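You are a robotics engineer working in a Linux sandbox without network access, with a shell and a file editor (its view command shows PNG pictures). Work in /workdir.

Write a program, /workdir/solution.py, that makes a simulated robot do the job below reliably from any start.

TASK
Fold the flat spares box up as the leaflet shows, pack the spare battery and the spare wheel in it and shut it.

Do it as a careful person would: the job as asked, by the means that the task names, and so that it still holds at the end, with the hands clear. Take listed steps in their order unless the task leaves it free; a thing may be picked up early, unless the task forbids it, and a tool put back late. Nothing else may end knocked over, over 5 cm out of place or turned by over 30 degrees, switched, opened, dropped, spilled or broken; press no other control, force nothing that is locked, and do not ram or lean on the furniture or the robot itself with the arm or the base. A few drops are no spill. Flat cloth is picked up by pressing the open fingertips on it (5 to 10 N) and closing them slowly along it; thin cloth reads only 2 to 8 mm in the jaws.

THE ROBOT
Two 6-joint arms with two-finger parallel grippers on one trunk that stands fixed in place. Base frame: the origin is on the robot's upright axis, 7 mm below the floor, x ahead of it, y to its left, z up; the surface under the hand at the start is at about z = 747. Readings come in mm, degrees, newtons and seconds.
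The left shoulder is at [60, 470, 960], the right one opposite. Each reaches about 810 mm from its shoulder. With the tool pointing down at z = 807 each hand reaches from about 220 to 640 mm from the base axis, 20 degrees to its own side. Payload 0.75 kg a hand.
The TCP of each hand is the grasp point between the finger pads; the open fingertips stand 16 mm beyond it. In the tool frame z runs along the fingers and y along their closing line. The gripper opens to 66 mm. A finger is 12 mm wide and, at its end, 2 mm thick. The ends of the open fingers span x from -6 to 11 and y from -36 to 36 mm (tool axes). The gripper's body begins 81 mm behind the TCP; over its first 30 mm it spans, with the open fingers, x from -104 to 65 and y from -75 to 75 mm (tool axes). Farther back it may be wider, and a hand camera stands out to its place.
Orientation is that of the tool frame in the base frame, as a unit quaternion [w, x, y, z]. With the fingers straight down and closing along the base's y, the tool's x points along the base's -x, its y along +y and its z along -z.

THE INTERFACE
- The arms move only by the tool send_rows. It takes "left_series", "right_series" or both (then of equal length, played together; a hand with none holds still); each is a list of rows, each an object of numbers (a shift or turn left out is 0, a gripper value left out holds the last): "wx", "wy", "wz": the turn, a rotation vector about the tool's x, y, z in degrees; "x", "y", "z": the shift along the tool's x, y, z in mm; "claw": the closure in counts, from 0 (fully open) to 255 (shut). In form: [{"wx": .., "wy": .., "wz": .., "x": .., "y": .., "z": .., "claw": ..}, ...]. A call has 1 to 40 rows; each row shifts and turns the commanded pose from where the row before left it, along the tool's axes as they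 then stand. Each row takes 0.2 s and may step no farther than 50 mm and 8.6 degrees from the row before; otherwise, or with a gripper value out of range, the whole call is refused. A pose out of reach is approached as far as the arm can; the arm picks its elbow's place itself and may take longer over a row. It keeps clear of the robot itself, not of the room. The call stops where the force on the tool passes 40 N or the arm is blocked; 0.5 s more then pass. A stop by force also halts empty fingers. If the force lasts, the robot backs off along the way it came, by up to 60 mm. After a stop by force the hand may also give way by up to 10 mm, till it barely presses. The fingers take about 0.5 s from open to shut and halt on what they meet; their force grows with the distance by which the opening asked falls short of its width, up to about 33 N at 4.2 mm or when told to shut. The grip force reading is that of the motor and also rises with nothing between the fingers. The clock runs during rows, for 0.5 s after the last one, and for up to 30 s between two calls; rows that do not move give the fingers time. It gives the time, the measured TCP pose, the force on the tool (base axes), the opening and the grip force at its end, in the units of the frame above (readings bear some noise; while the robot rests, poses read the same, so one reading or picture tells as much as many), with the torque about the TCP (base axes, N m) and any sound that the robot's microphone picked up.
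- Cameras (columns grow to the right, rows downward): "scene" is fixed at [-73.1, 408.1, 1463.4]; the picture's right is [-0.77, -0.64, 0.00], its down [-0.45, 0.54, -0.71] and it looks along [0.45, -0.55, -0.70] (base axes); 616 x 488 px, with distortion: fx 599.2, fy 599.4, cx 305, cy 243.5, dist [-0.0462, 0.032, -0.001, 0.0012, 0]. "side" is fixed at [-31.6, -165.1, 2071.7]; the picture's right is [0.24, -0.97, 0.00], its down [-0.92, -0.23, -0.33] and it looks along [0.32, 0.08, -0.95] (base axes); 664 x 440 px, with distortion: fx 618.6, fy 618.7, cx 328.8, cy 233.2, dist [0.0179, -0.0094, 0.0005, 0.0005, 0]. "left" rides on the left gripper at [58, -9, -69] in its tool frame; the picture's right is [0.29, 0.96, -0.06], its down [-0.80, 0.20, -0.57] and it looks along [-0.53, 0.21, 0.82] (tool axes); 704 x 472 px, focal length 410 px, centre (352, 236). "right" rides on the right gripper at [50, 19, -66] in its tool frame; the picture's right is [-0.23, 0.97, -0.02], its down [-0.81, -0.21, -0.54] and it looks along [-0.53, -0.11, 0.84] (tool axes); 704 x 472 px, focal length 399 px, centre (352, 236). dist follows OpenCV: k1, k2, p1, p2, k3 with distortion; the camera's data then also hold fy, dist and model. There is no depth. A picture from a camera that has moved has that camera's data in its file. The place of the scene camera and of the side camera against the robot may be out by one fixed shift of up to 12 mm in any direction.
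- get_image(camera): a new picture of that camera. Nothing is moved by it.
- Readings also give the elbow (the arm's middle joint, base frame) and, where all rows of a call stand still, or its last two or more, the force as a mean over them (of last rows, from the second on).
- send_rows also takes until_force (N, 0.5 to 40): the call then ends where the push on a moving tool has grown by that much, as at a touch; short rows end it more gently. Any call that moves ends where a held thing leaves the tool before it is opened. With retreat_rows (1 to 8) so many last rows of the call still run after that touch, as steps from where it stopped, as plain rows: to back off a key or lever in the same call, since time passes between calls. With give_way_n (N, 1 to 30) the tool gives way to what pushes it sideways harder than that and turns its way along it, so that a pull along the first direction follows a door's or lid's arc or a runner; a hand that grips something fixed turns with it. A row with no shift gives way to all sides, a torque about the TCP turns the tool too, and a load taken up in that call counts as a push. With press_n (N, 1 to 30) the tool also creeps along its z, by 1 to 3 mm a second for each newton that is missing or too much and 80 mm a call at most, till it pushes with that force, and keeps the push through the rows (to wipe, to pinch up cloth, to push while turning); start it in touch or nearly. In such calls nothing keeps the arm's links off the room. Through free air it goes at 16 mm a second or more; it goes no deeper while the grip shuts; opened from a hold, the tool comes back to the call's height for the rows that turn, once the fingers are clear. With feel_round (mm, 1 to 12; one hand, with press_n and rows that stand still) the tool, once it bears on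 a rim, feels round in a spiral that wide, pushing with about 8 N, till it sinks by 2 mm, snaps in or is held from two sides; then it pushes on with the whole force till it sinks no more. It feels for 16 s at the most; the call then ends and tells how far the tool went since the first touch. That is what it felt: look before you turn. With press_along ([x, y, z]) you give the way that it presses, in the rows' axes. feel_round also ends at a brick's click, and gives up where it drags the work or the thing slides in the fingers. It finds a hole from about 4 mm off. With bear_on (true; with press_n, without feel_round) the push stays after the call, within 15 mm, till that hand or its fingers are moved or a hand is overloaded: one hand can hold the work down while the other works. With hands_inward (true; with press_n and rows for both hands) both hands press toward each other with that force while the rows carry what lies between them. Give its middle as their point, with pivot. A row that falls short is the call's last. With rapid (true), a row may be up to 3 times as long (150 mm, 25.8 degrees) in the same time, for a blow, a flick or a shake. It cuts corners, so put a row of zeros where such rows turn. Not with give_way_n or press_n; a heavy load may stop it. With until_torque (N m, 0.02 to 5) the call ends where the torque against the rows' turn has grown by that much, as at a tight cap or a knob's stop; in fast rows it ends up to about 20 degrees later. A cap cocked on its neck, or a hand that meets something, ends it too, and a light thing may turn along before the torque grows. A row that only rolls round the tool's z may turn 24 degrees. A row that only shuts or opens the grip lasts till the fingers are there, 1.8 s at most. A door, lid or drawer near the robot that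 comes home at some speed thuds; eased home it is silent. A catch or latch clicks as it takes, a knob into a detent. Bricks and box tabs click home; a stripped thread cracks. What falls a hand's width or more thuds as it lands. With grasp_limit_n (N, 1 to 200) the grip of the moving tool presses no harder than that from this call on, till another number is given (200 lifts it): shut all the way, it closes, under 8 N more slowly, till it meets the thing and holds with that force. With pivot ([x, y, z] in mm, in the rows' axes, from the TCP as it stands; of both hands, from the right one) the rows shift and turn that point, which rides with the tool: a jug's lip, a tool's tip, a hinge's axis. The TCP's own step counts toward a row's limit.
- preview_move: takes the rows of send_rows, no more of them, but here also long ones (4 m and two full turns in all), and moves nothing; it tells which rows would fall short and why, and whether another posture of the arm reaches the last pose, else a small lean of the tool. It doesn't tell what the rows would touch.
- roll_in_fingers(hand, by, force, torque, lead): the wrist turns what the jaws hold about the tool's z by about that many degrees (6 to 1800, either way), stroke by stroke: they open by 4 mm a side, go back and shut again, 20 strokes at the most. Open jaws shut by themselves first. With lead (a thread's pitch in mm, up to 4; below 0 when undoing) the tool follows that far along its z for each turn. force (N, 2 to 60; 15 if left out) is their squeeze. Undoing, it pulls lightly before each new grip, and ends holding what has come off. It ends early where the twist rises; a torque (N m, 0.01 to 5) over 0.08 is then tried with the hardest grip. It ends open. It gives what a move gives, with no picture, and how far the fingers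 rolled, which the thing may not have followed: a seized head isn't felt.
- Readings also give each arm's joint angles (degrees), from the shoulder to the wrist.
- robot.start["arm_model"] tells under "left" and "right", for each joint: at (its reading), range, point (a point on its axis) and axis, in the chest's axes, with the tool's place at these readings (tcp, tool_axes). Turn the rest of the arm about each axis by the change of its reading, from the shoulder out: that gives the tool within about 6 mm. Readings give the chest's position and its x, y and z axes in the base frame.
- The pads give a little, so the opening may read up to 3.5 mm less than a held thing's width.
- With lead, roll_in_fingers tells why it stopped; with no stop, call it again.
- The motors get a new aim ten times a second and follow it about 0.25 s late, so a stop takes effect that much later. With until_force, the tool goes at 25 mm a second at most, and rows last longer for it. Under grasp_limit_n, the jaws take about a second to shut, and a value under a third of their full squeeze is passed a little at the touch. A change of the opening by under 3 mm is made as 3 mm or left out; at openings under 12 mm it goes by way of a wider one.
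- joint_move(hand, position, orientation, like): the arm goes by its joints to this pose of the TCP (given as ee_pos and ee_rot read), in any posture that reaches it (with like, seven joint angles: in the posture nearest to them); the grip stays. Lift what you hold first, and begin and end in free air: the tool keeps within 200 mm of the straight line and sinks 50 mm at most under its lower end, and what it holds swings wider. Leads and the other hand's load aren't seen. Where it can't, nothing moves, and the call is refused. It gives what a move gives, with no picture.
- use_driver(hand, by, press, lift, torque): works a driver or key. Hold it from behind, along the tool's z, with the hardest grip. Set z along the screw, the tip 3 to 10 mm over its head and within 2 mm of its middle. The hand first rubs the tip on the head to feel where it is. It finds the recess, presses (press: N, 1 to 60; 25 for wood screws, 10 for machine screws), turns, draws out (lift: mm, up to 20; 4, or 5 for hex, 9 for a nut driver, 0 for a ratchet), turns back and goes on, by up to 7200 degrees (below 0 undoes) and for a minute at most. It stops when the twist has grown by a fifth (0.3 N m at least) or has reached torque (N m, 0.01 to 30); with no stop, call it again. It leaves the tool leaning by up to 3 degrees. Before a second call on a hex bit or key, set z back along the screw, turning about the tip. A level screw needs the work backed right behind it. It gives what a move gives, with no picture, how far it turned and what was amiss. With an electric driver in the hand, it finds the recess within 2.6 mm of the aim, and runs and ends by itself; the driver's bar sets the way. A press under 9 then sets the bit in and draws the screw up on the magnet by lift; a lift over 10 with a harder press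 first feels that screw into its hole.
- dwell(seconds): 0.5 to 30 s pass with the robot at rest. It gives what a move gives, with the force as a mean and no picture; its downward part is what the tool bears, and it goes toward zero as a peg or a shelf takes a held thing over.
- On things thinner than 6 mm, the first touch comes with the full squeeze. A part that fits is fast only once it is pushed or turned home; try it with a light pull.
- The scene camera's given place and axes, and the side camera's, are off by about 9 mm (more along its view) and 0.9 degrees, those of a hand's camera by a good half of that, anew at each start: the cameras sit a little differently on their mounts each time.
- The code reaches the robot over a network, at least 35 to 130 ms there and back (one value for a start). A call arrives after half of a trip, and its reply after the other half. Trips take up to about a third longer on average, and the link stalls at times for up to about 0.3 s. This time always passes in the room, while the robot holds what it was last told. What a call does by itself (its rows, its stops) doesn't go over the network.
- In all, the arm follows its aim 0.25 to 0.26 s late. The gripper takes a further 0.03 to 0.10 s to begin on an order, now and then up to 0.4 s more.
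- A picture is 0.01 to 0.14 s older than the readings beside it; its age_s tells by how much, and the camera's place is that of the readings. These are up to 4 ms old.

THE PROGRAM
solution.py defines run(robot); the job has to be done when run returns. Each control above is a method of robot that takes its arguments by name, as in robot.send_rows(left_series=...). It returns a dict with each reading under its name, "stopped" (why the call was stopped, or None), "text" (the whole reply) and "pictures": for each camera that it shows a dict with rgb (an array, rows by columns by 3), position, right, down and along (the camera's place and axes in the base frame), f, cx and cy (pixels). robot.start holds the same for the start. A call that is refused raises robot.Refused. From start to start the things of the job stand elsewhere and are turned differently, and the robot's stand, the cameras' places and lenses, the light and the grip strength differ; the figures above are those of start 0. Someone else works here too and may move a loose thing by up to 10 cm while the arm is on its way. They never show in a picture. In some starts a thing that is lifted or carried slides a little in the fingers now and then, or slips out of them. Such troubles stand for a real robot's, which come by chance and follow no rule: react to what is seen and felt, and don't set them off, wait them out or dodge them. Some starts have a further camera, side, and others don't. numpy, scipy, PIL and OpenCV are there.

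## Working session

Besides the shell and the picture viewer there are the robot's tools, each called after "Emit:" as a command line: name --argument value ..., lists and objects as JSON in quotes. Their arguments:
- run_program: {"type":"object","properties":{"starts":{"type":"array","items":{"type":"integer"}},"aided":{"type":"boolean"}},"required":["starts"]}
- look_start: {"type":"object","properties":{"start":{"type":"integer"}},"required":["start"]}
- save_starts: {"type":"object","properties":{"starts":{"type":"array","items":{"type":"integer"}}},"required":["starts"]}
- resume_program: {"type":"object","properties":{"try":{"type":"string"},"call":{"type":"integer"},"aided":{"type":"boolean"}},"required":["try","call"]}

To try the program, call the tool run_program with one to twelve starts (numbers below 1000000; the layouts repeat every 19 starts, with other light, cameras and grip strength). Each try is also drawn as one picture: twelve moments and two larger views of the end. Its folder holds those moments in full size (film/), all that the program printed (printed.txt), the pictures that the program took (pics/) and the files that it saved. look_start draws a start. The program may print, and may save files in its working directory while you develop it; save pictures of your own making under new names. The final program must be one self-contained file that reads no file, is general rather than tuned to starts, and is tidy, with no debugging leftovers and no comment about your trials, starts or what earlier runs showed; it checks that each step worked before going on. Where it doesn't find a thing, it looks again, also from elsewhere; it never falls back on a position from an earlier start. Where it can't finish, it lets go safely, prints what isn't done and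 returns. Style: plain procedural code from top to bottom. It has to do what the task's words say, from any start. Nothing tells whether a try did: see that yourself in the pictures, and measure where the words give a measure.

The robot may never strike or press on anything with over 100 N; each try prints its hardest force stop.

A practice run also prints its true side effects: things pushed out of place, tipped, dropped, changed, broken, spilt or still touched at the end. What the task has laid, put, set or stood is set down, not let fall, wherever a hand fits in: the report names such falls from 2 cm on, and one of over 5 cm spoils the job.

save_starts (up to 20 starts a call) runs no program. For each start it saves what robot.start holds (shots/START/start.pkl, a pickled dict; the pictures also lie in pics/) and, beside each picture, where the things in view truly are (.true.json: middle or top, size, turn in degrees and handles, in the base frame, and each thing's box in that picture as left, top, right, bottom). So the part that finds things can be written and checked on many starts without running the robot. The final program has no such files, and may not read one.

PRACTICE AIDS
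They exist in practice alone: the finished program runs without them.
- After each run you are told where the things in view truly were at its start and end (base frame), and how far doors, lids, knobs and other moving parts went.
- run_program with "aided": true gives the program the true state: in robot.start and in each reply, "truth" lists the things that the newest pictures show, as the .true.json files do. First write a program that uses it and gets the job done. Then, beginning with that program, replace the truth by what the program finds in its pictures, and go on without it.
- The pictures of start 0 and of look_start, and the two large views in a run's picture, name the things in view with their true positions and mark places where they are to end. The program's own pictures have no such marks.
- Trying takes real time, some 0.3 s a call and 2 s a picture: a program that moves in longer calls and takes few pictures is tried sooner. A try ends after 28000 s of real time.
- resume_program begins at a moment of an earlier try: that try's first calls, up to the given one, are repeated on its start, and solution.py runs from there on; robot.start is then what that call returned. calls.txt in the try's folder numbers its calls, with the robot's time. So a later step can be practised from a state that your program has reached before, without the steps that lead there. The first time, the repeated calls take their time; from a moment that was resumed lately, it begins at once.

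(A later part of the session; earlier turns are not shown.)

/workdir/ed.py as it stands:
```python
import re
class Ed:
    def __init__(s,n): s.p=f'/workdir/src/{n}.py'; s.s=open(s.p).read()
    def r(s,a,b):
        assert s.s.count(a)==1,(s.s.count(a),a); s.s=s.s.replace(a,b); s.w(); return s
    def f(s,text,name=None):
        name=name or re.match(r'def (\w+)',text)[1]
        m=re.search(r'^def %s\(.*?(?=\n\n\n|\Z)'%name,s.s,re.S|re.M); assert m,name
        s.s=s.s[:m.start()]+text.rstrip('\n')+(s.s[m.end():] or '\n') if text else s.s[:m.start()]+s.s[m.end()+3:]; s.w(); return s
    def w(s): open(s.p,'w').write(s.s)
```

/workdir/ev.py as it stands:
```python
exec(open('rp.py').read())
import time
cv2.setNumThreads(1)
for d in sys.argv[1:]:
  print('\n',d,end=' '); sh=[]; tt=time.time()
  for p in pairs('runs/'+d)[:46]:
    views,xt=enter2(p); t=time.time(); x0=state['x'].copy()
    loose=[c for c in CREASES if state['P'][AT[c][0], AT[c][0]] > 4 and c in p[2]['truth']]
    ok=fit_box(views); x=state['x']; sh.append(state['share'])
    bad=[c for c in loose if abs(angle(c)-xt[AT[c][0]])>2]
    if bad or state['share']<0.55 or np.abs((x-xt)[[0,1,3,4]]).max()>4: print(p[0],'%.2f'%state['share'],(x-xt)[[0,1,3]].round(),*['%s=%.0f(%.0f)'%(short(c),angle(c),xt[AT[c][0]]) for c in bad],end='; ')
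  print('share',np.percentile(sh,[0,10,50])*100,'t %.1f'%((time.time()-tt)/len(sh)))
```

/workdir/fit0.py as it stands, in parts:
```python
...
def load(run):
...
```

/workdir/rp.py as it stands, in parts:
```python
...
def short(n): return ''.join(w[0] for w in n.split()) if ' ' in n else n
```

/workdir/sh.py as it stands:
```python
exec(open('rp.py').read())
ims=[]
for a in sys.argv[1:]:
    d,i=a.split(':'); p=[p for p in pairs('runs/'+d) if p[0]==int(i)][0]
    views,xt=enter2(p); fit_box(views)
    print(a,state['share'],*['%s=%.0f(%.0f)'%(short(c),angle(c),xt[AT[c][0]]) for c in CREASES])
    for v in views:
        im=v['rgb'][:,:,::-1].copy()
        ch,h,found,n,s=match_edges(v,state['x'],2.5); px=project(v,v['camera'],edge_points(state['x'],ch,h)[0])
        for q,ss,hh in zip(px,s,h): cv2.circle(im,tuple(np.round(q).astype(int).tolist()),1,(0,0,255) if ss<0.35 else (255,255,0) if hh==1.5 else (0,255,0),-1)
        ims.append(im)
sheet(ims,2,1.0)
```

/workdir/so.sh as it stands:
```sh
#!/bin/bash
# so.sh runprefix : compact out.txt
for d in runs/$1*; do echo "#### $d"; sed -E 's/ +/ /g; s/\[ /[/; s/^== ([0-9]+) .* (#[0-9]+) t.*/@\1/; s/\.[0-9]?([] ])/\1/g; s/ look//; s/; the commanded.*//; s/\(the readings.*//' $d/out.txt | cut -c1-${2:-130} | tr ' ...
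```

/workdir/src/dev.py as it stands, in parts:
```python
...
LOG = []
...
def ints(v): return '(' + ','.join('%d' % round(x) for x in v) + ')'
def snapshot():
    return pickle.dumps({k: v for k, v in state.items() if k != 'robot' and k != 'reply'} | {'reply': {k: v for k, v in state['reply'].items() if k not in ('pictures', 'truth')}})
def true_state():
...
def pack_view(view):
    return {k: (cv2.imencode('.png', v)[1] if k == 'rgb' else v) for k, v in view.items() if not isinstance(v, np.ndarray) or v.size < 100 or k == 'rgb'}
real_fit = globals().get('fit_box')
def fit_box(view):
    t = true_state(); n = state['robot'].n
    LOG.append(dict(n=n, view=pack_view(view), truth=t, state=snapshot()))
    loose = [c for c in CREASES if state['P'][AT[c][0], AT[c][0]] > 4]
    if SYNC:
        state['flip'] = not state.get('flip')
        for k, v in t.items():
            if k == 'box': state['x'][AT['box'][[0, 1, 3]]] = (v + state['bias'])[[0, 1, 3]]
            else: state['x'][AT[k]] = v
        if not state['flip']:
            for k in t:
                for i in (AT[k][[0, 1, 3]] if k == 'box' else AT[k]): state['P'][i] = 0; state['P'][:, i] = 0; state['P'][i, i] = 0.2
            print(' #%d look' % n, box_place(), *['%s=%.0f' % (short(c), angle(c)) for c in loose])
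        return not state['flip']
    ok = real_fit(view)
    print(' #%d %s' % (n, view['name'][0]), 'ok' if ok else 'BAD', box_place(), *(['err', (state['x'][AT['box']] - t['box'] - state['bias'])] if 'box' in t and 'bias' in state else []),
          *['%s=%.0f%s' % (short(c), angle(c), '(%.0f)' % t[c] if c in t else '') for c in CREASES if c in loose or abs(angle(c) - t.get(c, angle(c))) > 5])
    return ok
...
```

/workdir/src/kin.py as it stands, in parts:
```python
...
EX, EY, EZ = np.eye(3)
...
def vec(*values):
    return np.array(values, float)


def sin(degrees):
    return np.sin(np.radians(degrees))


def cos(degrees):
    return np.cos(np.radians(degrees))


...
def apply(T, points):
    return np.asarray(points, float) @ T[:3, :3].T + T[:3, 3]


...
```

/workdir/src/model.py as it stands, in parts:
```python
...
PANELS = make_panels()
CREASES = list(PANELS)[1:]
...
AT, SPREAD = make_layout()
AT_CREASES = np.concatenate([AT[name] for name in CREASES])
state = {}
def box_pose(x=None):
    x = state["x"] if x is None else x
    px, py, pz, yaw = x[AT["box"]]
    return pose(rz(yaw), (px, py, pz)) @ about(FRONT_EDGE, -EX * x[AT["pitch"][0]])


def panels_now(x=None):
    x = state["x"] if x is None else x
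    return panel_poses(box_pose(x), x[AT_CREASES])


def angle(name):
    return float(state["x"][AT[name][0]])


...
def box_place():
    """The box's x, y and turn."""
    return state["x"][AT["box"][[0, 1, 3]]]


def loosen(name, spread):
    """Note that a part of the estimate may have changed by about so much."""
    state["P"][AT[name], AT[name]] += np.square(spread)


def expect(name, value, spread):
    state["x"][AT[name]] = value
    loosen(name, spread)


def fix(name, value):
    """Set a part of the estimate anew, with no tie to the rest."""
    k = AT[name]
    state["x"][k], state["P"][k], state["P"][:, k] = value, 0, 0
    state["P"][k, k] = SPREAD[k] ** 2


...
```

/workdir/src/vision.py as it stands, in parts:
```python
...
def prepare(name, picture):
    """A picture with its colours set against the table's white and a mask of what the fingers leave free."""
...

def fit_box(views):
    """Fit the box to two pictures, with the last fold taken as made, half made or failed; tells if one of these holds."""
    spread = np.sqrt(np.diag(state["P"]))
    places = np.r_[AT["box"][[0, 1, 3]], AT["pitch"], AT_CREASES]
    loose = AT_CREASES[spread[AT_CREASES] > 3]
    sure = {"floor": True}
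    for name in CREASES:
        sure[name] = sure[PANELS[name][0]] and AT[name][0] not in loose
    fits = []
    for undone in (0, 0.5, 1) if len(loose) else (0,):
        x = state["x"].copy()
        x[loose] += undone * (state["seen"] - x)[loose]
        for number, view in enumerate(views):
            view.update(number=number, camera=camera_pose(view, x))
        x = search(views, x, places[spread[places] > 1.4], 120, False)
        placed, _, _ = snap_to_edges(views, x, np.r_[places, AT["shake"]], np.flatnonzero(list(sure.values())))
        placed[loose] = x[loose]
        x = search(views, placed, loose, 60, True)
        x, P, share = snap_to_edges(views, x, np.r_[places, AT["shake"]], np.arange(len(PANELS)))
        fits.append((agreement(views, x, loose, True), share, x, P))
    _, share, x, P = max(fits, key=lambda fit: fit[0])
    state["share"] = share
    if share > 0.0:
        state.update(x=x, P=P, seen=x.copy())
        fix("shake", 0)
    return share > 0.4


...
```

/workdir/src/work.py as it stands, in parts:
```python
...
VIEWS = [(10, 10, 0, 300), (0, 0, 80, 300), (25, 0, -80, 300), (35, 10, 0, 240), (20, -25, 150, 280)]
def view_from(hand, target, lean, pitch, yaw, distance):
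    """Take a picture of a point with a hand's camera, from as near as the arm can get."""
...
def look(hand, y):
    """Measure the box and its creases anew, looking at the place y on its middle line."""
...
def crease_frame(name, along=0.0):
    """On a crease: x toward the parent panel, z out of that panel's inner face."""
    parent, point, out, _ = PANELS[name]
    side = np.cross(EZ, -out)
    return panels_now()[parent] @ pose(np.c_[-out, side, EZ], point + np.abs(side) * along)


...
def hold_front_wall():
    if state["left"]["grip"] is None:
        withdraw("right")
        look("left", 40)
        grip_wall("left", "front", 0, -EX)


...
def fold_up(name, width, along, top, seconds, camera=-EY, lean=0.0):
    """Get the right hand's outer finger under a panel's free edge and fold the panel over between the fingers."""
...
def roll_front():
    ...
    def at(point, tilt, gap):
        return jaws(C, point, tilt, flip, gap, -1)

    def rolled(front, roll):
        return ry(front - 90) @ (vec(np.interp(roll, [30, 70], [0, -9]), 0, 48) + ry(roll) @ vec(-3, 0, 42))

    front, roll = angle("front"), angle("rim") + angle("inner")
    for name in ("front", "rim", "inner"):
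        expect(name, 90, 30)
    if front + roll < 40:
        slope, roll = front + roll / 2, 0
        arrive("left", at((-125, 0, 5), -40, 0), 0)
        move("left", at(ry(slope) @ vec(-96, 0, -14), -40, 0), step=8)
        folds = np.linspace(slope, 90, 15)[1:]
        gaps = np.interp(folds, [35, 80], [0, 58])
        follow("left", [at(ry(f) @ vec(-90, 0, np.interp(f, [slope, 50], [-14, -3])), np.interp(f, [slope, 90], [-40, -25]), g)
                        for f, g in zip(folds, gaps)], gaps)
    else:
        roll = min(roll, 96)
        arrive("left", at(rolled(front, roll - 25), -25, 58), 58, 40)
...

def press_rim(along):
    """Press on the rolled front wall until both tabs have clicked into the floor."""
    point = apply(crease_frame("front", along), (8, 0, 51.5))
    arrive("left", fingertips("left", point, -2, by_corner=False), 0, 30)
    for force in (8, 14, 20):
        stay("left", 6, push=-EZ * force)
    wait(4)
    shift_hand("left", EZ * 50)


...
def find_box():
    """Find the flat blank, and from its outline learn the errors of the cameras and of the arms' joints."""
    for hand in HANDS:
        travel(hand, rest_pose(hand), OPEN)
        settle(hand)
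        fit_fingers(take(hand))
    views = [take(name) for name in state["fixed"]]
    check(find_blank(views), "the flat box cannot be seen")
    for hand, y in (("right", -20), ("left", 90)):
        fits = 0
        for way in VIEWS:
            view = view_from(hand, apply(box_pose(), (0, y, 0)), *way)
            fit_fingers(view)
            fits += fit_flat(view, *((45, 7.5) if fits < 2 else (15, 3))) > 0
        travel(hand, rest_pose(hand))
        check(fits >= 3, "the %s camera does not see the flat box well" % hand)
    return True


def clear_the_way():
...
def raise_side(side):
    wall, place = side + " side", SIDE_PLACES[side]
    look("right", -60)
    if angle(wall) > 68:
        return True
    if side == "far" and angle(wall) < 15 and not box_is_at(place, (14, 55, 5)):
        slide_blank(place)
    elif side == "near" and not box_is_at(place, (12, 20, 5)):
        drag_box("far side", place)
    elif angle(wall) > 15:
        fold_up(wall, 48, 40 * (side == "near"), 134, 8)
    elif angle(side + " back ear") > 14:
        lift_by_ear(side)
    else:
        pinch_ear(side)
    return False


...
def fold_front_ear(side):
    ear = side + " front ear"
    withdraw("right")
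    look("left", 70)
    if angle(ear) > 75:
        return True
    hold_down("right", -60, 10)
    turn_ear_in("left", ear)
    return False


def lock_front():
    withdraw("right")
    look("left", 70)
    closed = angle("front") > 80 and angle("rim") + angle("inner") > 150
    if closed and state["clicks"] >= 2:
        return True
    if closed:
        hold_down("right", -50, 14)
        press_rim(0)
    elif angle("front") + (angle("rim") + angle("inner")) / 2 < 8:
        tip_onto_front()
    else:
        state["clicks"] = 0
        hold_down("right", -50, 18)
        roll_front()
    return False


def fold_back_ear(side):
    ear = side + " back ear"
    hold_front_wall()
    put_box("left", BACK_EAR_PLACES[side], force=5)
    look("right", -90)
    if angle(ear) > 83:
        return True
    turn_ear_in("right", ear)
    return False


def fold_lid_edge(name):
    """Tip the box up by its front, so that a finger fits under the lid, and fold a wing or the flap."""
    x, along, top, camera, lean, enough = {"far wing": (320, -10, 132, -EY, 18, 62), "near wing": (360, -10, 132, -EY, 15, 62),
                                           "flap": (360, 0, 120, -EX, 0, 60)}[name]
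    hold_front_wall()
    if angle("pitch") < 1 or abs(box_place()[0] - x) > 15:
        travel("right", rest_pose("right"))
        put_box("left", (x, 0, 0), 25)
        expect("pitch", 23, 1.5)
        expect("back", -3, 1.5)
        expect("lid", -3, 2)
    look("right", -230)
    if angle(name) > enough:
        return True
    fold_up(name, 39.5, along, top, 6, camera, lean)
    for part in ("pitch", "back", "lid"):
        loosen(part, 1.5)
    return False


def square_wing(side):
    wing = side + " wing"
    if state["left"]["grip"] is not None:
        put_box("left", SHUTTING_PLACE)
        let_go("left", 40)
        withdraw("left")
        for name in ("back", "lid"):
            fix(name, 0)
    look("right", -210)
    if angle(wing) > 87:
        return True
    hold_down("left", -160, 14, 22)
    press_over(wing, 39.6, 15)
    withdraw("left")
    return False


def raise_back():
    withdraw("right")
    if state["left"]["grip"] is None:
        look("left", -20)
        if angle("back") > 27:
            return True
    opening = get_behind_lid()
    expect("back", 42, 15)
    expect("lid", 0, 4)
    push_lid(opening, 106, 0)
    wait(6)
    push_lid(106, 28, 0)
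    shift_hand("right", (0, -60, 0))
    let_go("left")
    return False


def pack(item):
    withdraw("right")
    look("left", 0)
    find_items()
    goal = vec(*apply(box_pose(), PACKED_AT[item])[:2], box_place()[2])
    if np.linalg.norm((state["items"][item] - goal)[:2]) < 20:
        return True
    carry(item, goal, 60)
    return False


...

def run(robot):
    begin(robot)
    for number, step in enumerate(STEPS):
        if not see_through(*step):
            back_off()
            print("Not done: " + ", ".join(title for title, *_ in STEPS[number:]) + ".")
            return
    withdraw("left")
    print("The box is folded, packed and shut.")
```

```bash
cd /workdir && cat > t.py <<'E'
from ed import *
import re
v=Ed('vision')
v.r('''    state["share"] = share
    if share > 0.0:
        state.update(x=x, P=P, seen=x.copy())
        fix("shake", 0)
    return share > 0.4
''','''    if share < 0.45:
        return 0
    P[AT_CREASES, AT_CREASES] = np.maximum(P[AT_CREASES, AT_CREASES], np.where(np.abs(x[AT_CREASES]) > 8, 1.8, 0.2))
    state.update(x=x, P=P, seen=x.copy())
    fix("shake", 0)
    return share
''')
v.r('; tells if one of these holds."""','.\n    Gives the share of its outline that was met, or 0 if that is too little."""')
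w=Ed('work')
w.f('''def look(hand, panel):
    """Measure the box and its creases anew, from two sides of one panel."""
    loosen("box", [8, 8, 0, 2])
    target = apply(box_pose(), PANELS[panel][1] * (0.5, 0.85, 0) + 20 * EZ)
    if not fit_box([view_from(hand, target, *way) for way in VIEWS[:2][::1 if hand == "left" else -1]]):
        loosen("box", [35, 35, 0, 8])
        for name in CREASES:
            loosen(name, abs(angle(name)) / 12)
        raise RuntimeError("the box does not look as it should")
''')
s=open('src/work.py').read()
for a,b in (('look("left", 40)','look("left", "front")'),('''look("right", -60)
    if angle(wall) > 68''','''look("right", side + " back ear")
    if angle(wall) > 68'''),('look("right", -60)','look("right", wall)'),('''look("left", 70)
    if angle(ear)''','''look("left", ear)
    if angle(ear)'''),('look("left", 70)','look("left", "front")'),('look("right", -90)','look("right", ear)'),('look("right", -230)','look("right", name)'),
  ('look("right", -210)','look("right", wing)'),('look("left", -20)','look("left", "back")'),('''look("left", 0)
    find''','''look("left", "floor")
    find'''),('look("left", 0)','look("left", "back")'),
  ('''        fold_up(wall, 48,''','''        expect(side + " back ear", 8, 8)
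        fold_up(wall, 48,'''),
  ('''    closed = angle("front") > 80 and angle("rim") + angle("inner") > 150
    if closed and state["clicks"] >= 2:
''','''    closed = angle("front") > 78
    if closed and state["clicks"] >= 2:
        for name in ("front", "rim", "inner", "near front ear", "far front ear"):
            fix(name, 90)
'''),
  ('press_rim(0)','press_rim()'),('def press_rim(along)','def press_rim()'),
  ('''    point = apply(crease_frame("front", along), (8, 0, 51.5))
''','''    point = apply(panels_now()["front"], (0, 148.1, 9.5))
    for name in ("front", "rim", "inner"):
        expect(name, 90, 20)
'''),
  ('''        expect(name, 90, 30)
    if front + roll''','''        expect(name, 90, 30)
    for side in ("near", "far"):
        expect(side + " front ear", 89, 1)
    if front + roll'''),
  ('''camera does not see the flat box well" % hand)
''','''camera does not see the flat box well" % hand)
    state.update(P=1e-4 * np.eye(len(SPREAD)), seen=state["x"].copy())
    fix("shake", 0)
''')):
    assert s.count(a)>=1,a; s=s.replace(a,b,1)
open('src/work.py','w').write(s)
s=open('src/dev.py').read()
a=s.index("def fit_box(view)"); b=s.index("def run(robot)")
s=s[:a]+'''def fit_box(views):
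    t = {**state['robot'].before, **true_state()}; n = state['robot'].n
    LOG.append(dict(n=n, views=[pack_view(v) for v in views], truth=t, state=snapshot()))
    loose = [c for c in CREASES if state['P'][AT[c][0], AT[c][0]] > 9]
    ok = real_fit(views)
    err = (state['x'][AT['box']] - t['box'] - state['bias'])[[0, 1, 3]] if 'box' in t and 'bias' in state else np.zeros(3)
    print(' #%d' % n, '%d%%' % (100 * ok), ints(box_place()), *(['ERR' + ints(err)] if np.abs(err).max() > 4 else []),
          *['%s=%.0f%s' % (short(c), angle(c), '(%.0f)' % t[c] if abs(angle(c) - t.get(c, angle(c))) > 1.5 else '') for c in CREASES if c in loose or abs(angle(c) - t.get(c, angle(c))) > 5])
    return ok
real_take = take
def take(name):
    state['robot'].before = true_state() if state['robot'].truth else {}
    return real_take(name)
'''+s[b:]
open('src/dev.py','w').write(s)
s=open('rp.py').read()
s+='''
old_pairs,old_enter2=pairs,enter2
def pairs(d):
    L=pickle.load(open(d+'/log.pkl','rb'))
    return [(e['n'],None,e) for e in L] if 'views' in L[0] else old_pairs(d)
def enter2(p):
    if p[1] is not None: return old_enter2(p)
    e=p[2]; state.update(pickle.loads(e['state'])); views=[]
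    for v in e['views']:
        v=dict(v); v['rgb']=cv2.imdecode(v['rgb'],1); n=v['name']; state['reply']=dict(state['reply']); state['reply'][n+'_joint angles']=np.insert(v['joints'],2,0); views.append(prepare(n,v))
    xt=state['x'].copy()
    for k,val in e['truth'].items():
        if k=='box': xt[AT['box'][[0,1,3]]]=(val+state.get('bias',0))[[0,1,3]]
        else: xt[AT[k]]=val
    return views,xt
'''
open('rp.py','w').write(s)
for f in ('ev.py','sh.py'):
    s=open(f).read().replace("ok=fit_box(views)","state['share']=fit_box(views)").replace("enter2(p); fit_box(views)","enter2(p); state['share']=fit_box(views)"); open(f,'w').write(s)
E
python3 t.py; cat > pert.py <<'E'
exec(open('rp.py').read())
cv2.setNumThreads(1); rng=np.random.default_rng(1)
for d in sys.argv[1:]:
  n=0
  for p in pairs('runs/'+d)[:46]:
    views,xt=enter2(p); a=rng.uniform(0,360); r=rng.uniform(20,100); dx=vec(r*cos(a),r*sin(a),rng.uniform(-20,20)); state['x'][[0,1,3]]+=dx
    ok=fit_box(views); e=(state['x']-xt)[[0,1,3]]; n+=1
    if np.abs(e).max()>4.5: print(d,p[0],dx,'%.2f'%ok,e)
  print(n)
E
export OMP_NUM_THREADS=1 OPENBLAS_NUM_THREADS=1; (python3 pert.py 063_start2 >a.txt & python3 pert.py 062_start10 063_start13 >b.txt; wait); cat a.txt b.txt | tr -s ' '; python3 build.py
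```

```text
46
19
14
```

Emit:
run_program --starts '[2,13,17,8]' --aided true

```text
start 2: the program ran to its end; ended at 1667 s after 800 calls; force stops 0; side effects: none; picture: runs/065_start2/film.png
truly, at the start (base frame, mm): flat spares box middle [464.0, -113.0, 743.0], turned -167.0 degrees; spare battery middle [395.0, 226.0, 751.0], turned -21.0 degrees; flat spares box inside top [465.0, -114.0, 744.0], turned -167.0 degrees; spare wheel middle [477.0, 269.0, 751.0], turned -88.0 degrees; flat spares box right side middle [352.0, -138.0, 743.0], turned to 0.0 degrees (shut 90.0, open 0.0); flat spares box right back ear middle [378.0, -256.0, 743.0], turned to 0.0 degrees (shut 90.0, open 0.0); flat spares box right front ear middle [325.0, -19.0, 743.0], turned to -0.0 degrees (shut 90.0, open 0.0); flat spares box inner wall middle [426.0, 58.0, 743.0], turned to 0.0 degrees (shut 90.0, open 0.0); flat spares box back wall middle [491.0, -231.0, 743.0], turned to -0.0 degrees (shut 90.0, open 0.0); flat spares box front wall middle [438.0, 5.0, 743.0], turned to -0.0 degrees (shut 90.0, open 0.0); flat spares box wall top middle [432.0, 32.0, 743.0], turned to -0.0 degrees (shut 90.0, open 0.0); flat spares box right lid wing middle [414.0, -370.0, 743.0], turned to 0.0 degrees (shut 90.0, open 0.0); flat spares box left side middle [577.0, -87.0, 743.0], turned to 0.0 degrees (shut 90.0, open 0.0); flat spares box left front ear middle [550.0, 32.0, 743.0], turned to -0.0 degrees (shut 90.0, open 0.0); flat spares box lid middle [516.0, -343.0, 743.0], turned to 0.0 degrees (shut 90.0, open 0.0); flat spares box left back ear middle [603.0, -205.0, 743.0], turned to 0.0 degrees (shut 90.0, open 0.0)
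truly, at the end (base frame, mm): flat spares box middle [356.0, 104.0, 743.0], turned -179.0 degrees; spare battery middle [377.0, 123.0, 754.0], turned 2.0 degrees; flat spares box inside top [356.0, 102.0, 744.0], turned -179.0 degrees; spare wheel middle [326.0, 65.0, 754.0], turned -88.0 degrees; flat spares box wall top middle [354.0, 197.0, 791.0], turned to 88.5 degrees (shut 90.0, open 0.0); flat spares box front wall middle [354.0, 201.0, 767.0], turned to 89.4 degrees (shut 90.0, open 0.0); flat spares box lid flap middle [354.0, 189.0, 777.0], turned to 88.3 degrees (shut 90.0, open 0.0); flat spares box inner wall middle [354.0, 193.0, 767.0], turned to 90.6 degrees (shut 90.0, open 0.0); flat spares box right front ear middle [291.0, 196.0, 767.0], turned to 89.6 degrees (shut 90.0, open 0.0); flat spares box left front ear middle [416.0, 198.0, 767.0], turned to 89.6 degrees (shut 90.0, open 0.0); flat spares box lid middle [356.0, 97.0, 794.0], turned to 91.0 degrees (shut 90.0, open 0.0); flat spares box right lid wing middle [269.0, 99.0, 775.0], turned to 92.1 degrees (shut 90.0, open 0.0); flat spares box right side middle [264.0, 102.0, 767.0], turned to 89.4 degrees (shut 90.0, open 0.0); flat spares box left lid wing middle [441.0, 102.0, 775.0], turned to 94.9 degrees (shut 90.0, open 0.0); flat spares box left side middle [447.0, 106.0, 767.0], turned to 89.4 degrees (shut 90.0, open 0.0)
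truly, parts that move: flat spares box right side turns from 90 (shut) to 0 (open) degrees: 0 at the start, -0.1 to 151 on the way, 89.4 at the end; flat spares box right back ear turns from 90 (shut) to 0 (open) degrees: 0 at the start, -46 to 155.7 on the way, 90.1 at the end; flat spares box right front ear turns from 90 (shut) to 0 (open) degrees: -0 at the start, -45.9 to 145.6 on the way, 89.6 at the end; flat spares box inner wall turns from 90 (shut) to 0 (open) degrees: 0 at the start, 0 to 109.2 on the way, 90.6 at the end; flat spares box back wall turns from 90 (shut) to 0 (open) degrees: -0 at the start, -8 to 90.6 on the way, 87.3 at the end; flat spares box front wall turns from 90 (shut) to 0 (open) degrees: -0 at the start, -0 to 90.5 on the way, 89.4 at the end; flat spares box wall top turns from 90 (shut) to 0 (open) degrees: -0 at the start, -0 to 97.5 on the way, 88.5 at the end; flat spares box right lid wing turns from 90 (shut) to 0 (open) degrees: 0 at the start, 0 to 154 on the way, 92.1 at the end

start 13: the program ran to its end; ended at 1962 s after 921 calls; force stops 1, the hardest at 48 N; side effects: none; picture: runs/065_start13/film.png
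truly, at the start (base frame, mm): flat spares box middle [353.0, -229.0, 739.0], turned 131.0 degrees; spare battery middle [456.0, 53.0, 747.0], turned -10.0 degrees; flat spares box inside top [352.0, -230.0, 740.0], turned 131.0 degrees; spare wheel middle [294.0, 68.0, 746.0], turned -101.0 degrees; flat spares box left side middle [429.0, -317.0, 739.0], turned to 0.0 degrees (shut 90.0, open 0.0); flat spares box left back ear middle [337.0, -395.0, 739.0], turned to 0.0 degrees (shut 90.0, open 0.0); flat spares box back wall middle [262.0, -308.0, 739.0], turned to -0.0 degrees (shut 90.0, open 0.0); flat spares box right front ear middle [371.0, -62.0, 739.0], turned to -0.0 degrees (shut 90.0, open 0.0); spares box leaflet middle [643.0, -308.0, 870.0], turned -101.0 degrees; flat spares box left front ear middle [521.0, -237.0, 739.0], turned to -0.0 degrees (shut 90.0, open 0.0); flat spares box front wall middle [445.0, -150.0, 739.0], turned to -0.0 degrees (shut 90.0, open 0.0); flat spares box right side middle [278.0, -141.0, 739.0], turned to 0.0 degrees (shut 90.0, open 0.0); flat spares box right back ear middle [187.0, -220.0, 739.0], turned to 0.0 degrees (shut 90.0, open 0.0); flat spares box wall top middle [466.0, -133.0, 739.0], turned to -0.0 degrees (shut 90.0, open 0.0); flat spares box left lid wing middle [241.0, -466.0, 739.0], turned to 0.0 degrees (shut 90.0, open 0.0); flat spares box lid middle [174.0, -383.0, 739.0], turned to 0.0 degrees (shut 90.0, open 0.0)
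truly, at the end (base frame, mm): flat spares box middle [363.0, 89.0, 739.0], turned 180.0 degrees; spare battery middle [389.0, 112.0, 750.0], turned -1.0 degrees; flat spares box inside top [363.0, 88.0, 740.0], turned 180.0 degrees; spare wheel middle [333.0, 53.0, 749.0], turned -100.0 degrees; flat spares box wall top middle [364.0, 183.0, 787.0], turned to 88.6 degrees (shut 90.0, open 0.0); flat spares box front wall middle [364.0, 186.0, 763.0], turned to 89.4 degrees (shut 90.0, open 0.0); flat spares box inner wall middle [364.0, 179.0, 763.0], turned to 90.5 degrees (shut 90.0, open 0.0); flat spares box right front ear middle [302.0, 183.0, 763.0], turned to 89.6 degrees (shut 90.0, open 0.0); flat spares box left front ear middle [426.0, 182.0, 763.0], turned to 89.6 degrees (shut 90.0, open 0.0); spares box leaflet middle [643.0, -308.0, 870.0], turned -101.0 degrees; flat spares box lid middle [363.0, 82.0, 783.0], turned to 94.5 degrees (shut 90.0, open 0.0); flat spares box right side middle [272.0, 90.0, 763.0], turned to 89.6 degrees (shut 90.0, open 0.0); flat spares box right lid wing middle [277.0, 85.0, 764.0], turned to 90.9 degrees (shut 90.0, open 0.0); flat spares box left side middle [455.0, 89.0, 763.0], turned to 89.6 degrees (shut 90.0, open 0.0); flat spares box left lid wing middle [450.0, 84.0, 764.0], turned to 92.6 degrees (shut 90.0, open 0.0)
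truly, parts that move: flat spares box left side turns from 90 (shut) to 0 (open) degrees: 0 at the start, -0.1 to 152.5 on the way, 89.6 at the end; flat spares box left back ear turns from 90 (shut) to 0 (open) degrees: 0 at the start, -51.3 to 155.5 on the way, 89.5 at the end; flat spares box back wall turns from 90 (shut) to 0 (open) degrees: -0 at the start, -6.8 to 90.5 on the way, 87.5 at the end; flat spares box right front ear turns from 90 (shut) to 0 (open) degrees: -0 at the start, -34.2 to 147.8 on the way, 89.6 at the end; flat spares box left front ear turns from 90 (shut) to 0 (open) degrees: -0 at the start, -51.3 to 156.2 on the way, 89.6 at the end; flat spares box front wall turns from 90 (shut) to 0 (open) degrees: -0 at the start, -0 to 90.5 on the way, 89.4 at the end; flat spares box right side turns from 90 (shut) to 0 (open) degrees: 0 at the start, -1.6 to 148.1 on the way, 89.6 at the end; flat spares box right back ear turns from 90 (shut) to 0 (open) degrees: 0 at the start, -35.1 to 149.9 on the way, 89.5 at the end

start 17: the program ran to its end; ended at 1568 s after 729 calls; force stops 4, the hardest at 41 N; side effects: none; picture: runs/065_start17/film.png
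truly, at the start (base frame, mm): flat spares box middle [326.0, -220.0, 746.0], turned 174.0 degrees; spare battery middle [397.0, 127.0, 754.0], turned 10.0 degrees; flat spares box inside top [326.0, -222.0, 748.0], turned 174.0 degrees; spare wheel middle [291.0, 127.0, 754.0], turned -79.0 degrees; spares box leaflet middle [591.0, -304.0, 877.0], turned -91.0 degrees; flat spares box left back ear middle [428.0, -352.0, 746.0], turned to 0.0 degrees (shut 90.0, open 0.0); flat spares box left lid wing middle [406.0, -470.0, 746.0], turned to 0.0 degrees (shut 90.0, open 0.0); flat spares box left side middle [441.0, -232.0, 746.0], turned to 0.0 degrees (shut 90.0, open 0.0); flat spares box inner wall middle [345.0, -46.0, 746.0], turned to 0.0 degrees (shut 90.0, open 0.0); flat spares box back wall middle [313.0, -340.0, 746.0], turned to -0.0 degrees (shut 90.0, open 0.0); flat spares box wall top middle [342.0, -73.0, 746.0], turned to -0.0 degrees (shut 90.0, open 0.0); flat spares box lid middle [301.0, -455.0, 746.0], turned to 0.0 degrees (shut 90.0, open 0.0); flat spares box front wall middle [339.0, -100.0, 746.0], turned to -0.0 degrees (shut 90.0, open 0.0); flat spares box right front ear middle [224.0, -86.0, 746.0], turned to -0.0 degrees (shut 90.0, open 0.0); flat spares box left front ear middle [454.0, -111.0, 746.0], turned to -0.0 degrees (shut 90.0, open 0.0); flat spares box lid flap middle [289.0, -565.0, 746.0], turned to 0.0 degrees (shut 90.0, open 0.0)
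truly, at the end (base frame, mm): flat spares box middle [349.0, -18.0, 746.0], turned 177.0 degrees; spare battery middle [433.0, 296.0, 754.0], turned 0.0 degrees; flat spares box inside top [349.0, -20.0, 748.0], turned 177.0 degrees; spare wheel middle [519.0, 295.0, 754.0], turned -79.0 degrees; flat spares box lid flap middle [330.0, -365.0, 746.0], turned to 0.1 degrees (shut 90.0, open 0.0); flat spares box lid middle [336.0, -254.0, 746.0], turned to 0.0 degrees (shut 90.0, open 0.0); spares box leaflet middle [594.0, -304.0, 877.0], turned -91.0 degrees; flat spares box left lid wing middle [442.0, -263.0, 746.0], turned to 0.2 degrees (shut 90.0, open 0.0); flat spares box right lid wing middle [231.0, -252.0, 746.0], turned to 0.3 degrees (shut 90.0, open 0.0); flat spares box wall top middle [356.0, 114.0, 781.0], turned to 55.9 degrees (shut 90.0, open 0.0); flat spares box left back ear middle [441.0, -143.0, 770.0], turned to -15.3 degrees (shut 90.0, open 0.0); flat spares box back wall middle [343.0, -139.0, 746.0], turned to -0.0 degrees (shut 90.0, open 0.0); flat spares box right back ear middle [243.0, -132.0, 770.0], turned to -16.7 degrees (shut 90.0, open 0.0); flat spares box inner wall middle [355.0, 92.0, 792.0], turned to 63.6 degrees (shut 90.0, open 0.0); flat spares box front wall middle [355.0, 97.0, 762.0], turned to 40.5 degrees (shut 90.0, open 0.0); flat spares box right front ear middle [292.0, 80.0, 771.0], turned to 86.1 degrees (shut 90.0, open 0.0)
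truly, parts that move: flat spares box left back ear turns from 90 (shut) to 0 (open) degrees: 0 at the start, -44.5 to 56.6 on the way, -15.3 at the end; flat spares box left lid wing turns from 90 (shut) to 0 (open) degrees: 0 at the start, 0 to 0.2 on the way, 0.2 at the end; flat spares box left side turns from 90 (shut) to 0 (open) degrees: 0 at the start, 0 to 150.6 on the way, 89.6 at the end; flat spares box inner wall turns from 90 (shut) to 0 (open) degrees: 0 at the start, -0.2 to 109.2 on the way, 63.6 at the end; flat spares box back wall turns from 90 (shut) to 0 (open) degrees: -0 at the start, -3.3 to 0.3 on the way, -0 at the end; flat spares box wall top turns from 90 (shut) to 0 (open) degrees: -0 at the start, -0 to 97.4 on the way, 55.9 at the end; flat spares box lid turns from 90 (shut) to 0 (open) degrees: 0 at the start, -1.1 to 2.6 on the way, 0 at the end; flat spares box front wall turns from 90 (shut) to 0 (open) degrees: -0 at the start, -0 to 89.9 on the way, 40.5 at the end

start 8: the program ran to its end; ended at 1920 s after 910 calls; force stops 1, the hardest at 40 N; side effects: none; picture: runs/065_start8/film.png
truly, at the start (base frame, mm): flat spares box middle [292.0, -41.0, 751.0], turned -173.0 degrees; spare battery middle [422.0, 256.0, 759.0], turned 19.0 degrees; flat spares box inside top [293.0, -43.0, 753.0], turned -173.0 degrees; spare wheel middle [283.0, 226.0, 760.0], turned -91.0 degrees; flat spares box back wall middle [308.0, -161.0, 751.0], turned to -0.0 degrees (shut 90.0, open 0.0); flat spares box left back ear middle [422.0, -146.0, 751.0], turned to 0.0 degrees (shut 90.0, open 0.0); flat spares box left side middle [407.0, -26.0, 751.0], turned to 0.0 degrees (shut 90.0, open 0.0);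 flat spares box right back ear middle [193.0, -175.0, 751.0], turned to 0.0 degrees (shut 90.0, open 0.0); flat spares box right side middle [178.0, -56.0, 751.0], turned to 0.0 degrees (shut 90.0, open 0.0); flat spares box lid middle [322.0, -275.0, 751.0], turned to 0.0 degrees (shut 90.0, open 0.0); flat spares box left lid wing middle [428.0, -265.0, 751.0], turned to 0.0 degrees (shut 90.0, open 0.0); flat spares box front wall middle [277.0, 79.0, 751.0], turned to -0.0 degrees (shut 90.0, open 0.0); flat spares box left front ear middle [391.0, 95.0, 751.0], turned to -0.0 degrees (shut 90.0, open 0.0); spares box leaflet middle [628.0, -43.0, 883.0], turned -86.0 degrees; flat spares box inner wall middle [270.0, 133.0, 751.0], turned to 0.0 degrees (shut 90.0, open 0.0); flat spares box wall top middle [273.0, 106.0, 751.0], turned to -0.0 degrees (shut 90.0, open 0.0)
truly, at the end (base frame, mm): flat spares box middle [357.0, 112.0, 751.0], turned -178.0 degrees; spare battery middle [382.0, 131.0, 762.0], turned 2.0 degrees; flat spares box inside top [357.0, 110.0, 753.0], turned -178.0 degrees; spare wheel middle [328.0, 73.0, 763.0], turned -90.0 degrees; flat spares box wall top middle [355.0, 205.0, 800.0], turned to 90.2 degrees (shut 90.0, open 0.0); flat spares box front wall middle [354.0, 208.0, 776.0], turned to 89.4 degrees (shut 90.0, open 0.0); flat spares box inner wall middle [355.0, 201.0, 776.0], turned to 89.0 degrees (shut 90.0, open 0.0); flat spares box lid flap middle [355.0, 197.0, 779.0], turned to 86.8 degrees (shut 90.0, open 0.0); flat spares box left front ear middle [416.0, 207.0, 775.0], turned to 89.6 degrees (shut 90.0, open 0.0); flat spares box lid middle [357.0, 105.0, 799.0], turned to 92.8 degrees (shut 90.0, open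 0.0); flat spares box right lid wing middle [270.0, 105.0, 780.0], turned to 87.7 degrees (shut 90.0, open 0.0); flat spares box right side middle [266.0, 109.0, 776.0], turned to 89.3 degrees (shut 90.0, open 0.0); flat spares box left lid wing middle [445.0, 110.0, 780.0], turned to 89.4 degrees (shut 90.0, open 0.0); flat spares box left side middle [448.0, 114.0, 776.0], turned to 91.3 degrees (shut 90.0, open 0.0)
truly, parts that move: flat spares box back wall turns from 90 (shut) to 0 (open) degrees: -0 at the start, -7 to 90.6 on the way, 87.4 at the end; flat spares box left back ear turns from 90 (shut) to 0 (open) degrees: 0 at the start, -38.3 to 155.2 on the way, 89.5 at the end; flat spares box left side turns from 90 (shut) to 0 (open) degrees: 0 at the start, -1.8 to 148.9 on the way, 91.3 at the end; flat spares box right back ear turns from 90 (shut) to 0 (open) degrees: 0 at the start, -33.4 to 155.6 on the way, 89.4 at the end; flat spares box right side turns from 90 (shut) to 0 (open) degrees: 0 at the start, 0 to 148 on the way, 89.3 at the end; flat spares box lid turns from 90 (shut) to 0 (open) degrees: 0 at the start, -5 to 92.9 on the way, 92.8 at the end; flat spares box left lid wing turns from 90 (shut) to 0 (open) degrees: 0 at the start, 0 to 159.8 on the way, 89.4 at the end; flat spares box front wall turns from 90 (shut) to 0 (open) degrees: -0 at the start, -0 to 90.5 on the way, 89.4 at the end
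```

```bash
cd /workdir; ./so.sh 065 110 520 | sed 's/ #[0-9]* \([0-9]*\)% ([-0-9,]*)/ \1/g' | tr -s ' ' | tr '\n' ' '
```

```text
#### runs/065_start13  @0 bias [-4 1 -1 0]  @1 #49 ['clear_the_way', 'carry'] stopped in row 5 (left hand): the held thing left the tool Trying to clear a place for folding: stopped in row 5 (left hand): the held thing left the tool  @2 83 88 87 86 87 89 fbe=22 84 fs=27 fbe=19 82 fs=81 fbe=5  @3 78 82 84 nbe=10 82 nbe=27 84 ns=29 nbe=27 79 ns=81 nbe=4  @4  @5 71 79 81 ns=87 nfe=-16 nbe=-7  @6 88 86 fs=89 ffe=-21(-25) fbe=-24  @7 83 80 nfe=86  @8 84 80 ffe=91  @9 81 79 front=14 76 front=91(90) rim=94(77) inner=84(102) #525 ['press_rim', 'stay'] heard: click, click 79 front=92(89) rim=98(91) inner=79(88)  @10 71 87 80 fbe=90  @11 72 68 nbe=87  @12 76 76 fw=80  @13 77 rim=86(91) 74 rim=85(91) nw=80  @14 81 rim=85(91) 70 rim=84(91) flap=74  @15 67 rim=83(90) inner=95(90) 65 rim=82(90) inner=95(90) nw=91  @16 77 rim=82(90) inner=95(90) 76 rim=81(90) inner=95(90) fw=91(93)  @17 77 rim=81(90) inner=95(90) 65 rim=82(90) inner=97(90) 73 rim=82(89) inner=98(90) back=41 lid=2(4)  @18 69 rim=82(89) inner=98(90) 69 rim=82(89) inner=99(90)  @19 69 rim=82(89) inner=99(90) 68 rim=82(89) inner=99(90)  @20 74 rim=82(89) inner=99(90) 69 rim=82(89) inner=99(90) 49 ERR(-2,-7,0) rim=82(89) inner=99(90) back=95(87) lid=78(88) flap=83(90) 0 ERR(-2,-7,0) rim=82(89) inner=99(90) lid=78(88) flap=83(90) Trying to shut the lid: the box does not as it should. 54 ERR(-2,-7,0) front=79(89) rim=60(89) inner=98(90) back=95(87) lid=79(88) flap=94(90) ns=9 54 rim=57(89) inner=99(90) lid=83(88) flap=74(90) nfe=87(90) nbe=8  #### runs/065_start17  @0 bias [-1 0 -1 0]  @1  @2 85 86 88 fbe=24 84 fs=30(28) fbe=21 82 fs=83 fbe=4  @3 77 83 77 nbe=12(7) 75 nbe=29 76 78 ns=28 nbe=27(25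) 71 ns=80(82) nbe=6  @4  @5 68 72 67 ns=88(90) nfe=-22 nbe=-18  @6 78 87 fs=89 ffe=-22 fbe=-15  @7 83 82 nfe=86  @8 86 78 ffe=90  @9 80 82 front=14 77 front=89 rim=71(70) inner=85(108) 76 front=89 rim=78(70) inner=69(107) 77 front=89 rim=80(70) inner=72(106) 80 front=89 rim=85(70) inner=68(106) 60 front=112(52) rim=140(54) inner=105(64) 66 front=100(41) rim=154(56) inner=109(64) 65 ERR(1,-4,0) front=94(41) rim=165(56) inner=98(64) 66 front=95(41) rim=162(55) inner=100(64)  #### runs/065_start2  @0 bias [-2 -1 -0 -1]  @1  @2 83 82 84 86 fbe=22(23) 85 fs=29 fbe=19 88 fs=81 fbe=7  @3 89 80 76 nbe=24 78 ns=28 nbe=22 80 ns=80 nbe=6  @4  @5 79 78 81 ns=88(90) nfe=-22 nbe=-19  @6 85 91 fs=89 ffe=-21(-25) fbe=-24  @7 89 89 nfe=85  @8 86 78 ffe=90  @9 78 78 front=14 72 front=90 rim=121(80) inner=57(99) #438 ['press_rim', 'stay'] heard: click, click 79 front=89 rim=109(92) inner=70(87)  @10 67 91 84 fbe=90  @11 76 78 nbe=89  @12 75 76 front=84(90) rim=86(92) fw=80  @13 73 front=84(90) rim=86(92) 74 front=84(90) rim=85(92) nw=79  @14 80 rim=84(92) 71 rim=84(92) flap=71  @15 78 front=84(89) rim=83(90) 75 front=83(89) rim=83(90) nw=91  @16 80 front=83(89) rim=83(90) 80 front=83(89) rim=84(90) fw=93(95)  @17 80 ERR(4,0,0) rim=83(90) inner=95(89) 76 rim=84(90) inner=95(89) 80 rim=84(90) inner=96(90) back=40 lid=-1  @18 80 rim=84(90) inner=97(90) 80 rim=83(90) inner=98(90)  @19 78 rim=83(90) inner=99(90) 80 rim=82(90) inner=99(90)  @20 82 rim=82(90) inner=99(90) 69 rim=82(90) inner=99(90) #787 ['tuck_flap', 'insist'] stopped in row 5 (left hand): the held thing left the tool 53 ERR(3,-5,0) rim=82(88) inner=99(91) back=95(87) lid=82(91) flap=50(88) DONE #798 t1656   #### runs/065_start8  @0  @1 Trying to clear a place for folding: the left hand has no hold of the battery.  @2 85 87 92 fbe=3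 90 fbe=24 88 fs=28 fbe=19 87 fs=82 fbe=5  @3 80 76 71 nbe=14 81 ns=28 nbe=14 70 ns=79(81) nbe=4  @4  @5 69 70 79 ns=87 nfe=-15 nbe=-12  @6 82 85 fs=88 ffe=-18 fbe=-12  @7 89 86 nfe=83  @8 84 75 ffe=89(91)  @9 81 81 front=13 #420 ['lock_front', 'roll_front'] stopped in row 3 (left hand): the held thing left the tool #426 ['roll_front', 'stay'] heard: click, click 73 front=92(90) rim=79 inner=77(99)  @10 67 rim=90(80) inner=90(99) 78 rim=90(81) inner=91(99) 69 rim=90(81) inner=91(99) fbe=89(91)  @11 62 rim=89(81) inner=91(99) 61 front=84(90) rim=89(81) inner=91(99) nbe=89  @12 67 front=84(90) rim=88(81) inner=92(99) 71 front=84(90) rim=88(81) inner=92(99) fw=81  @13 71 rim=88(81) inner=93(99) 64 front=85(90) rim=87(82) inner=93(99) nw=81  @14 76 rim=87(82) inner=93(99) 77 flap=74  @15 70 74 nw=90  @16 76 #605 ['arrive', 'travel'] left hand out of reach, approached as far as the arm can: row 18 (row 18: the arm w Trying to square the far wing: the left hand fell short. 76 74 fw=93(95)  @17 75 63 74 back=40 lid=3  @18 76 76  @19 78 78  @20 78 70 inner=102(97) 0 rim=79(88) inner=102(91) back=90(50) lid=90(55) flap=88(74) Trying to shut the lid: the box does not as it should. 0 front=89 rim=79(88) inner=102(91) back=90(50) lid=90(56) flap=88(74) ns=89 nfe=90 nbe=91 n Trying to shut the lid: the box does not as it should. 49 front=78(89) rim=89 inner=81(91) back=69(51) lid=40(56) flap=97(74) ns=88 nfe=89 nbe=99(8 57 front=83(89) rim=81(88) inn  
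```

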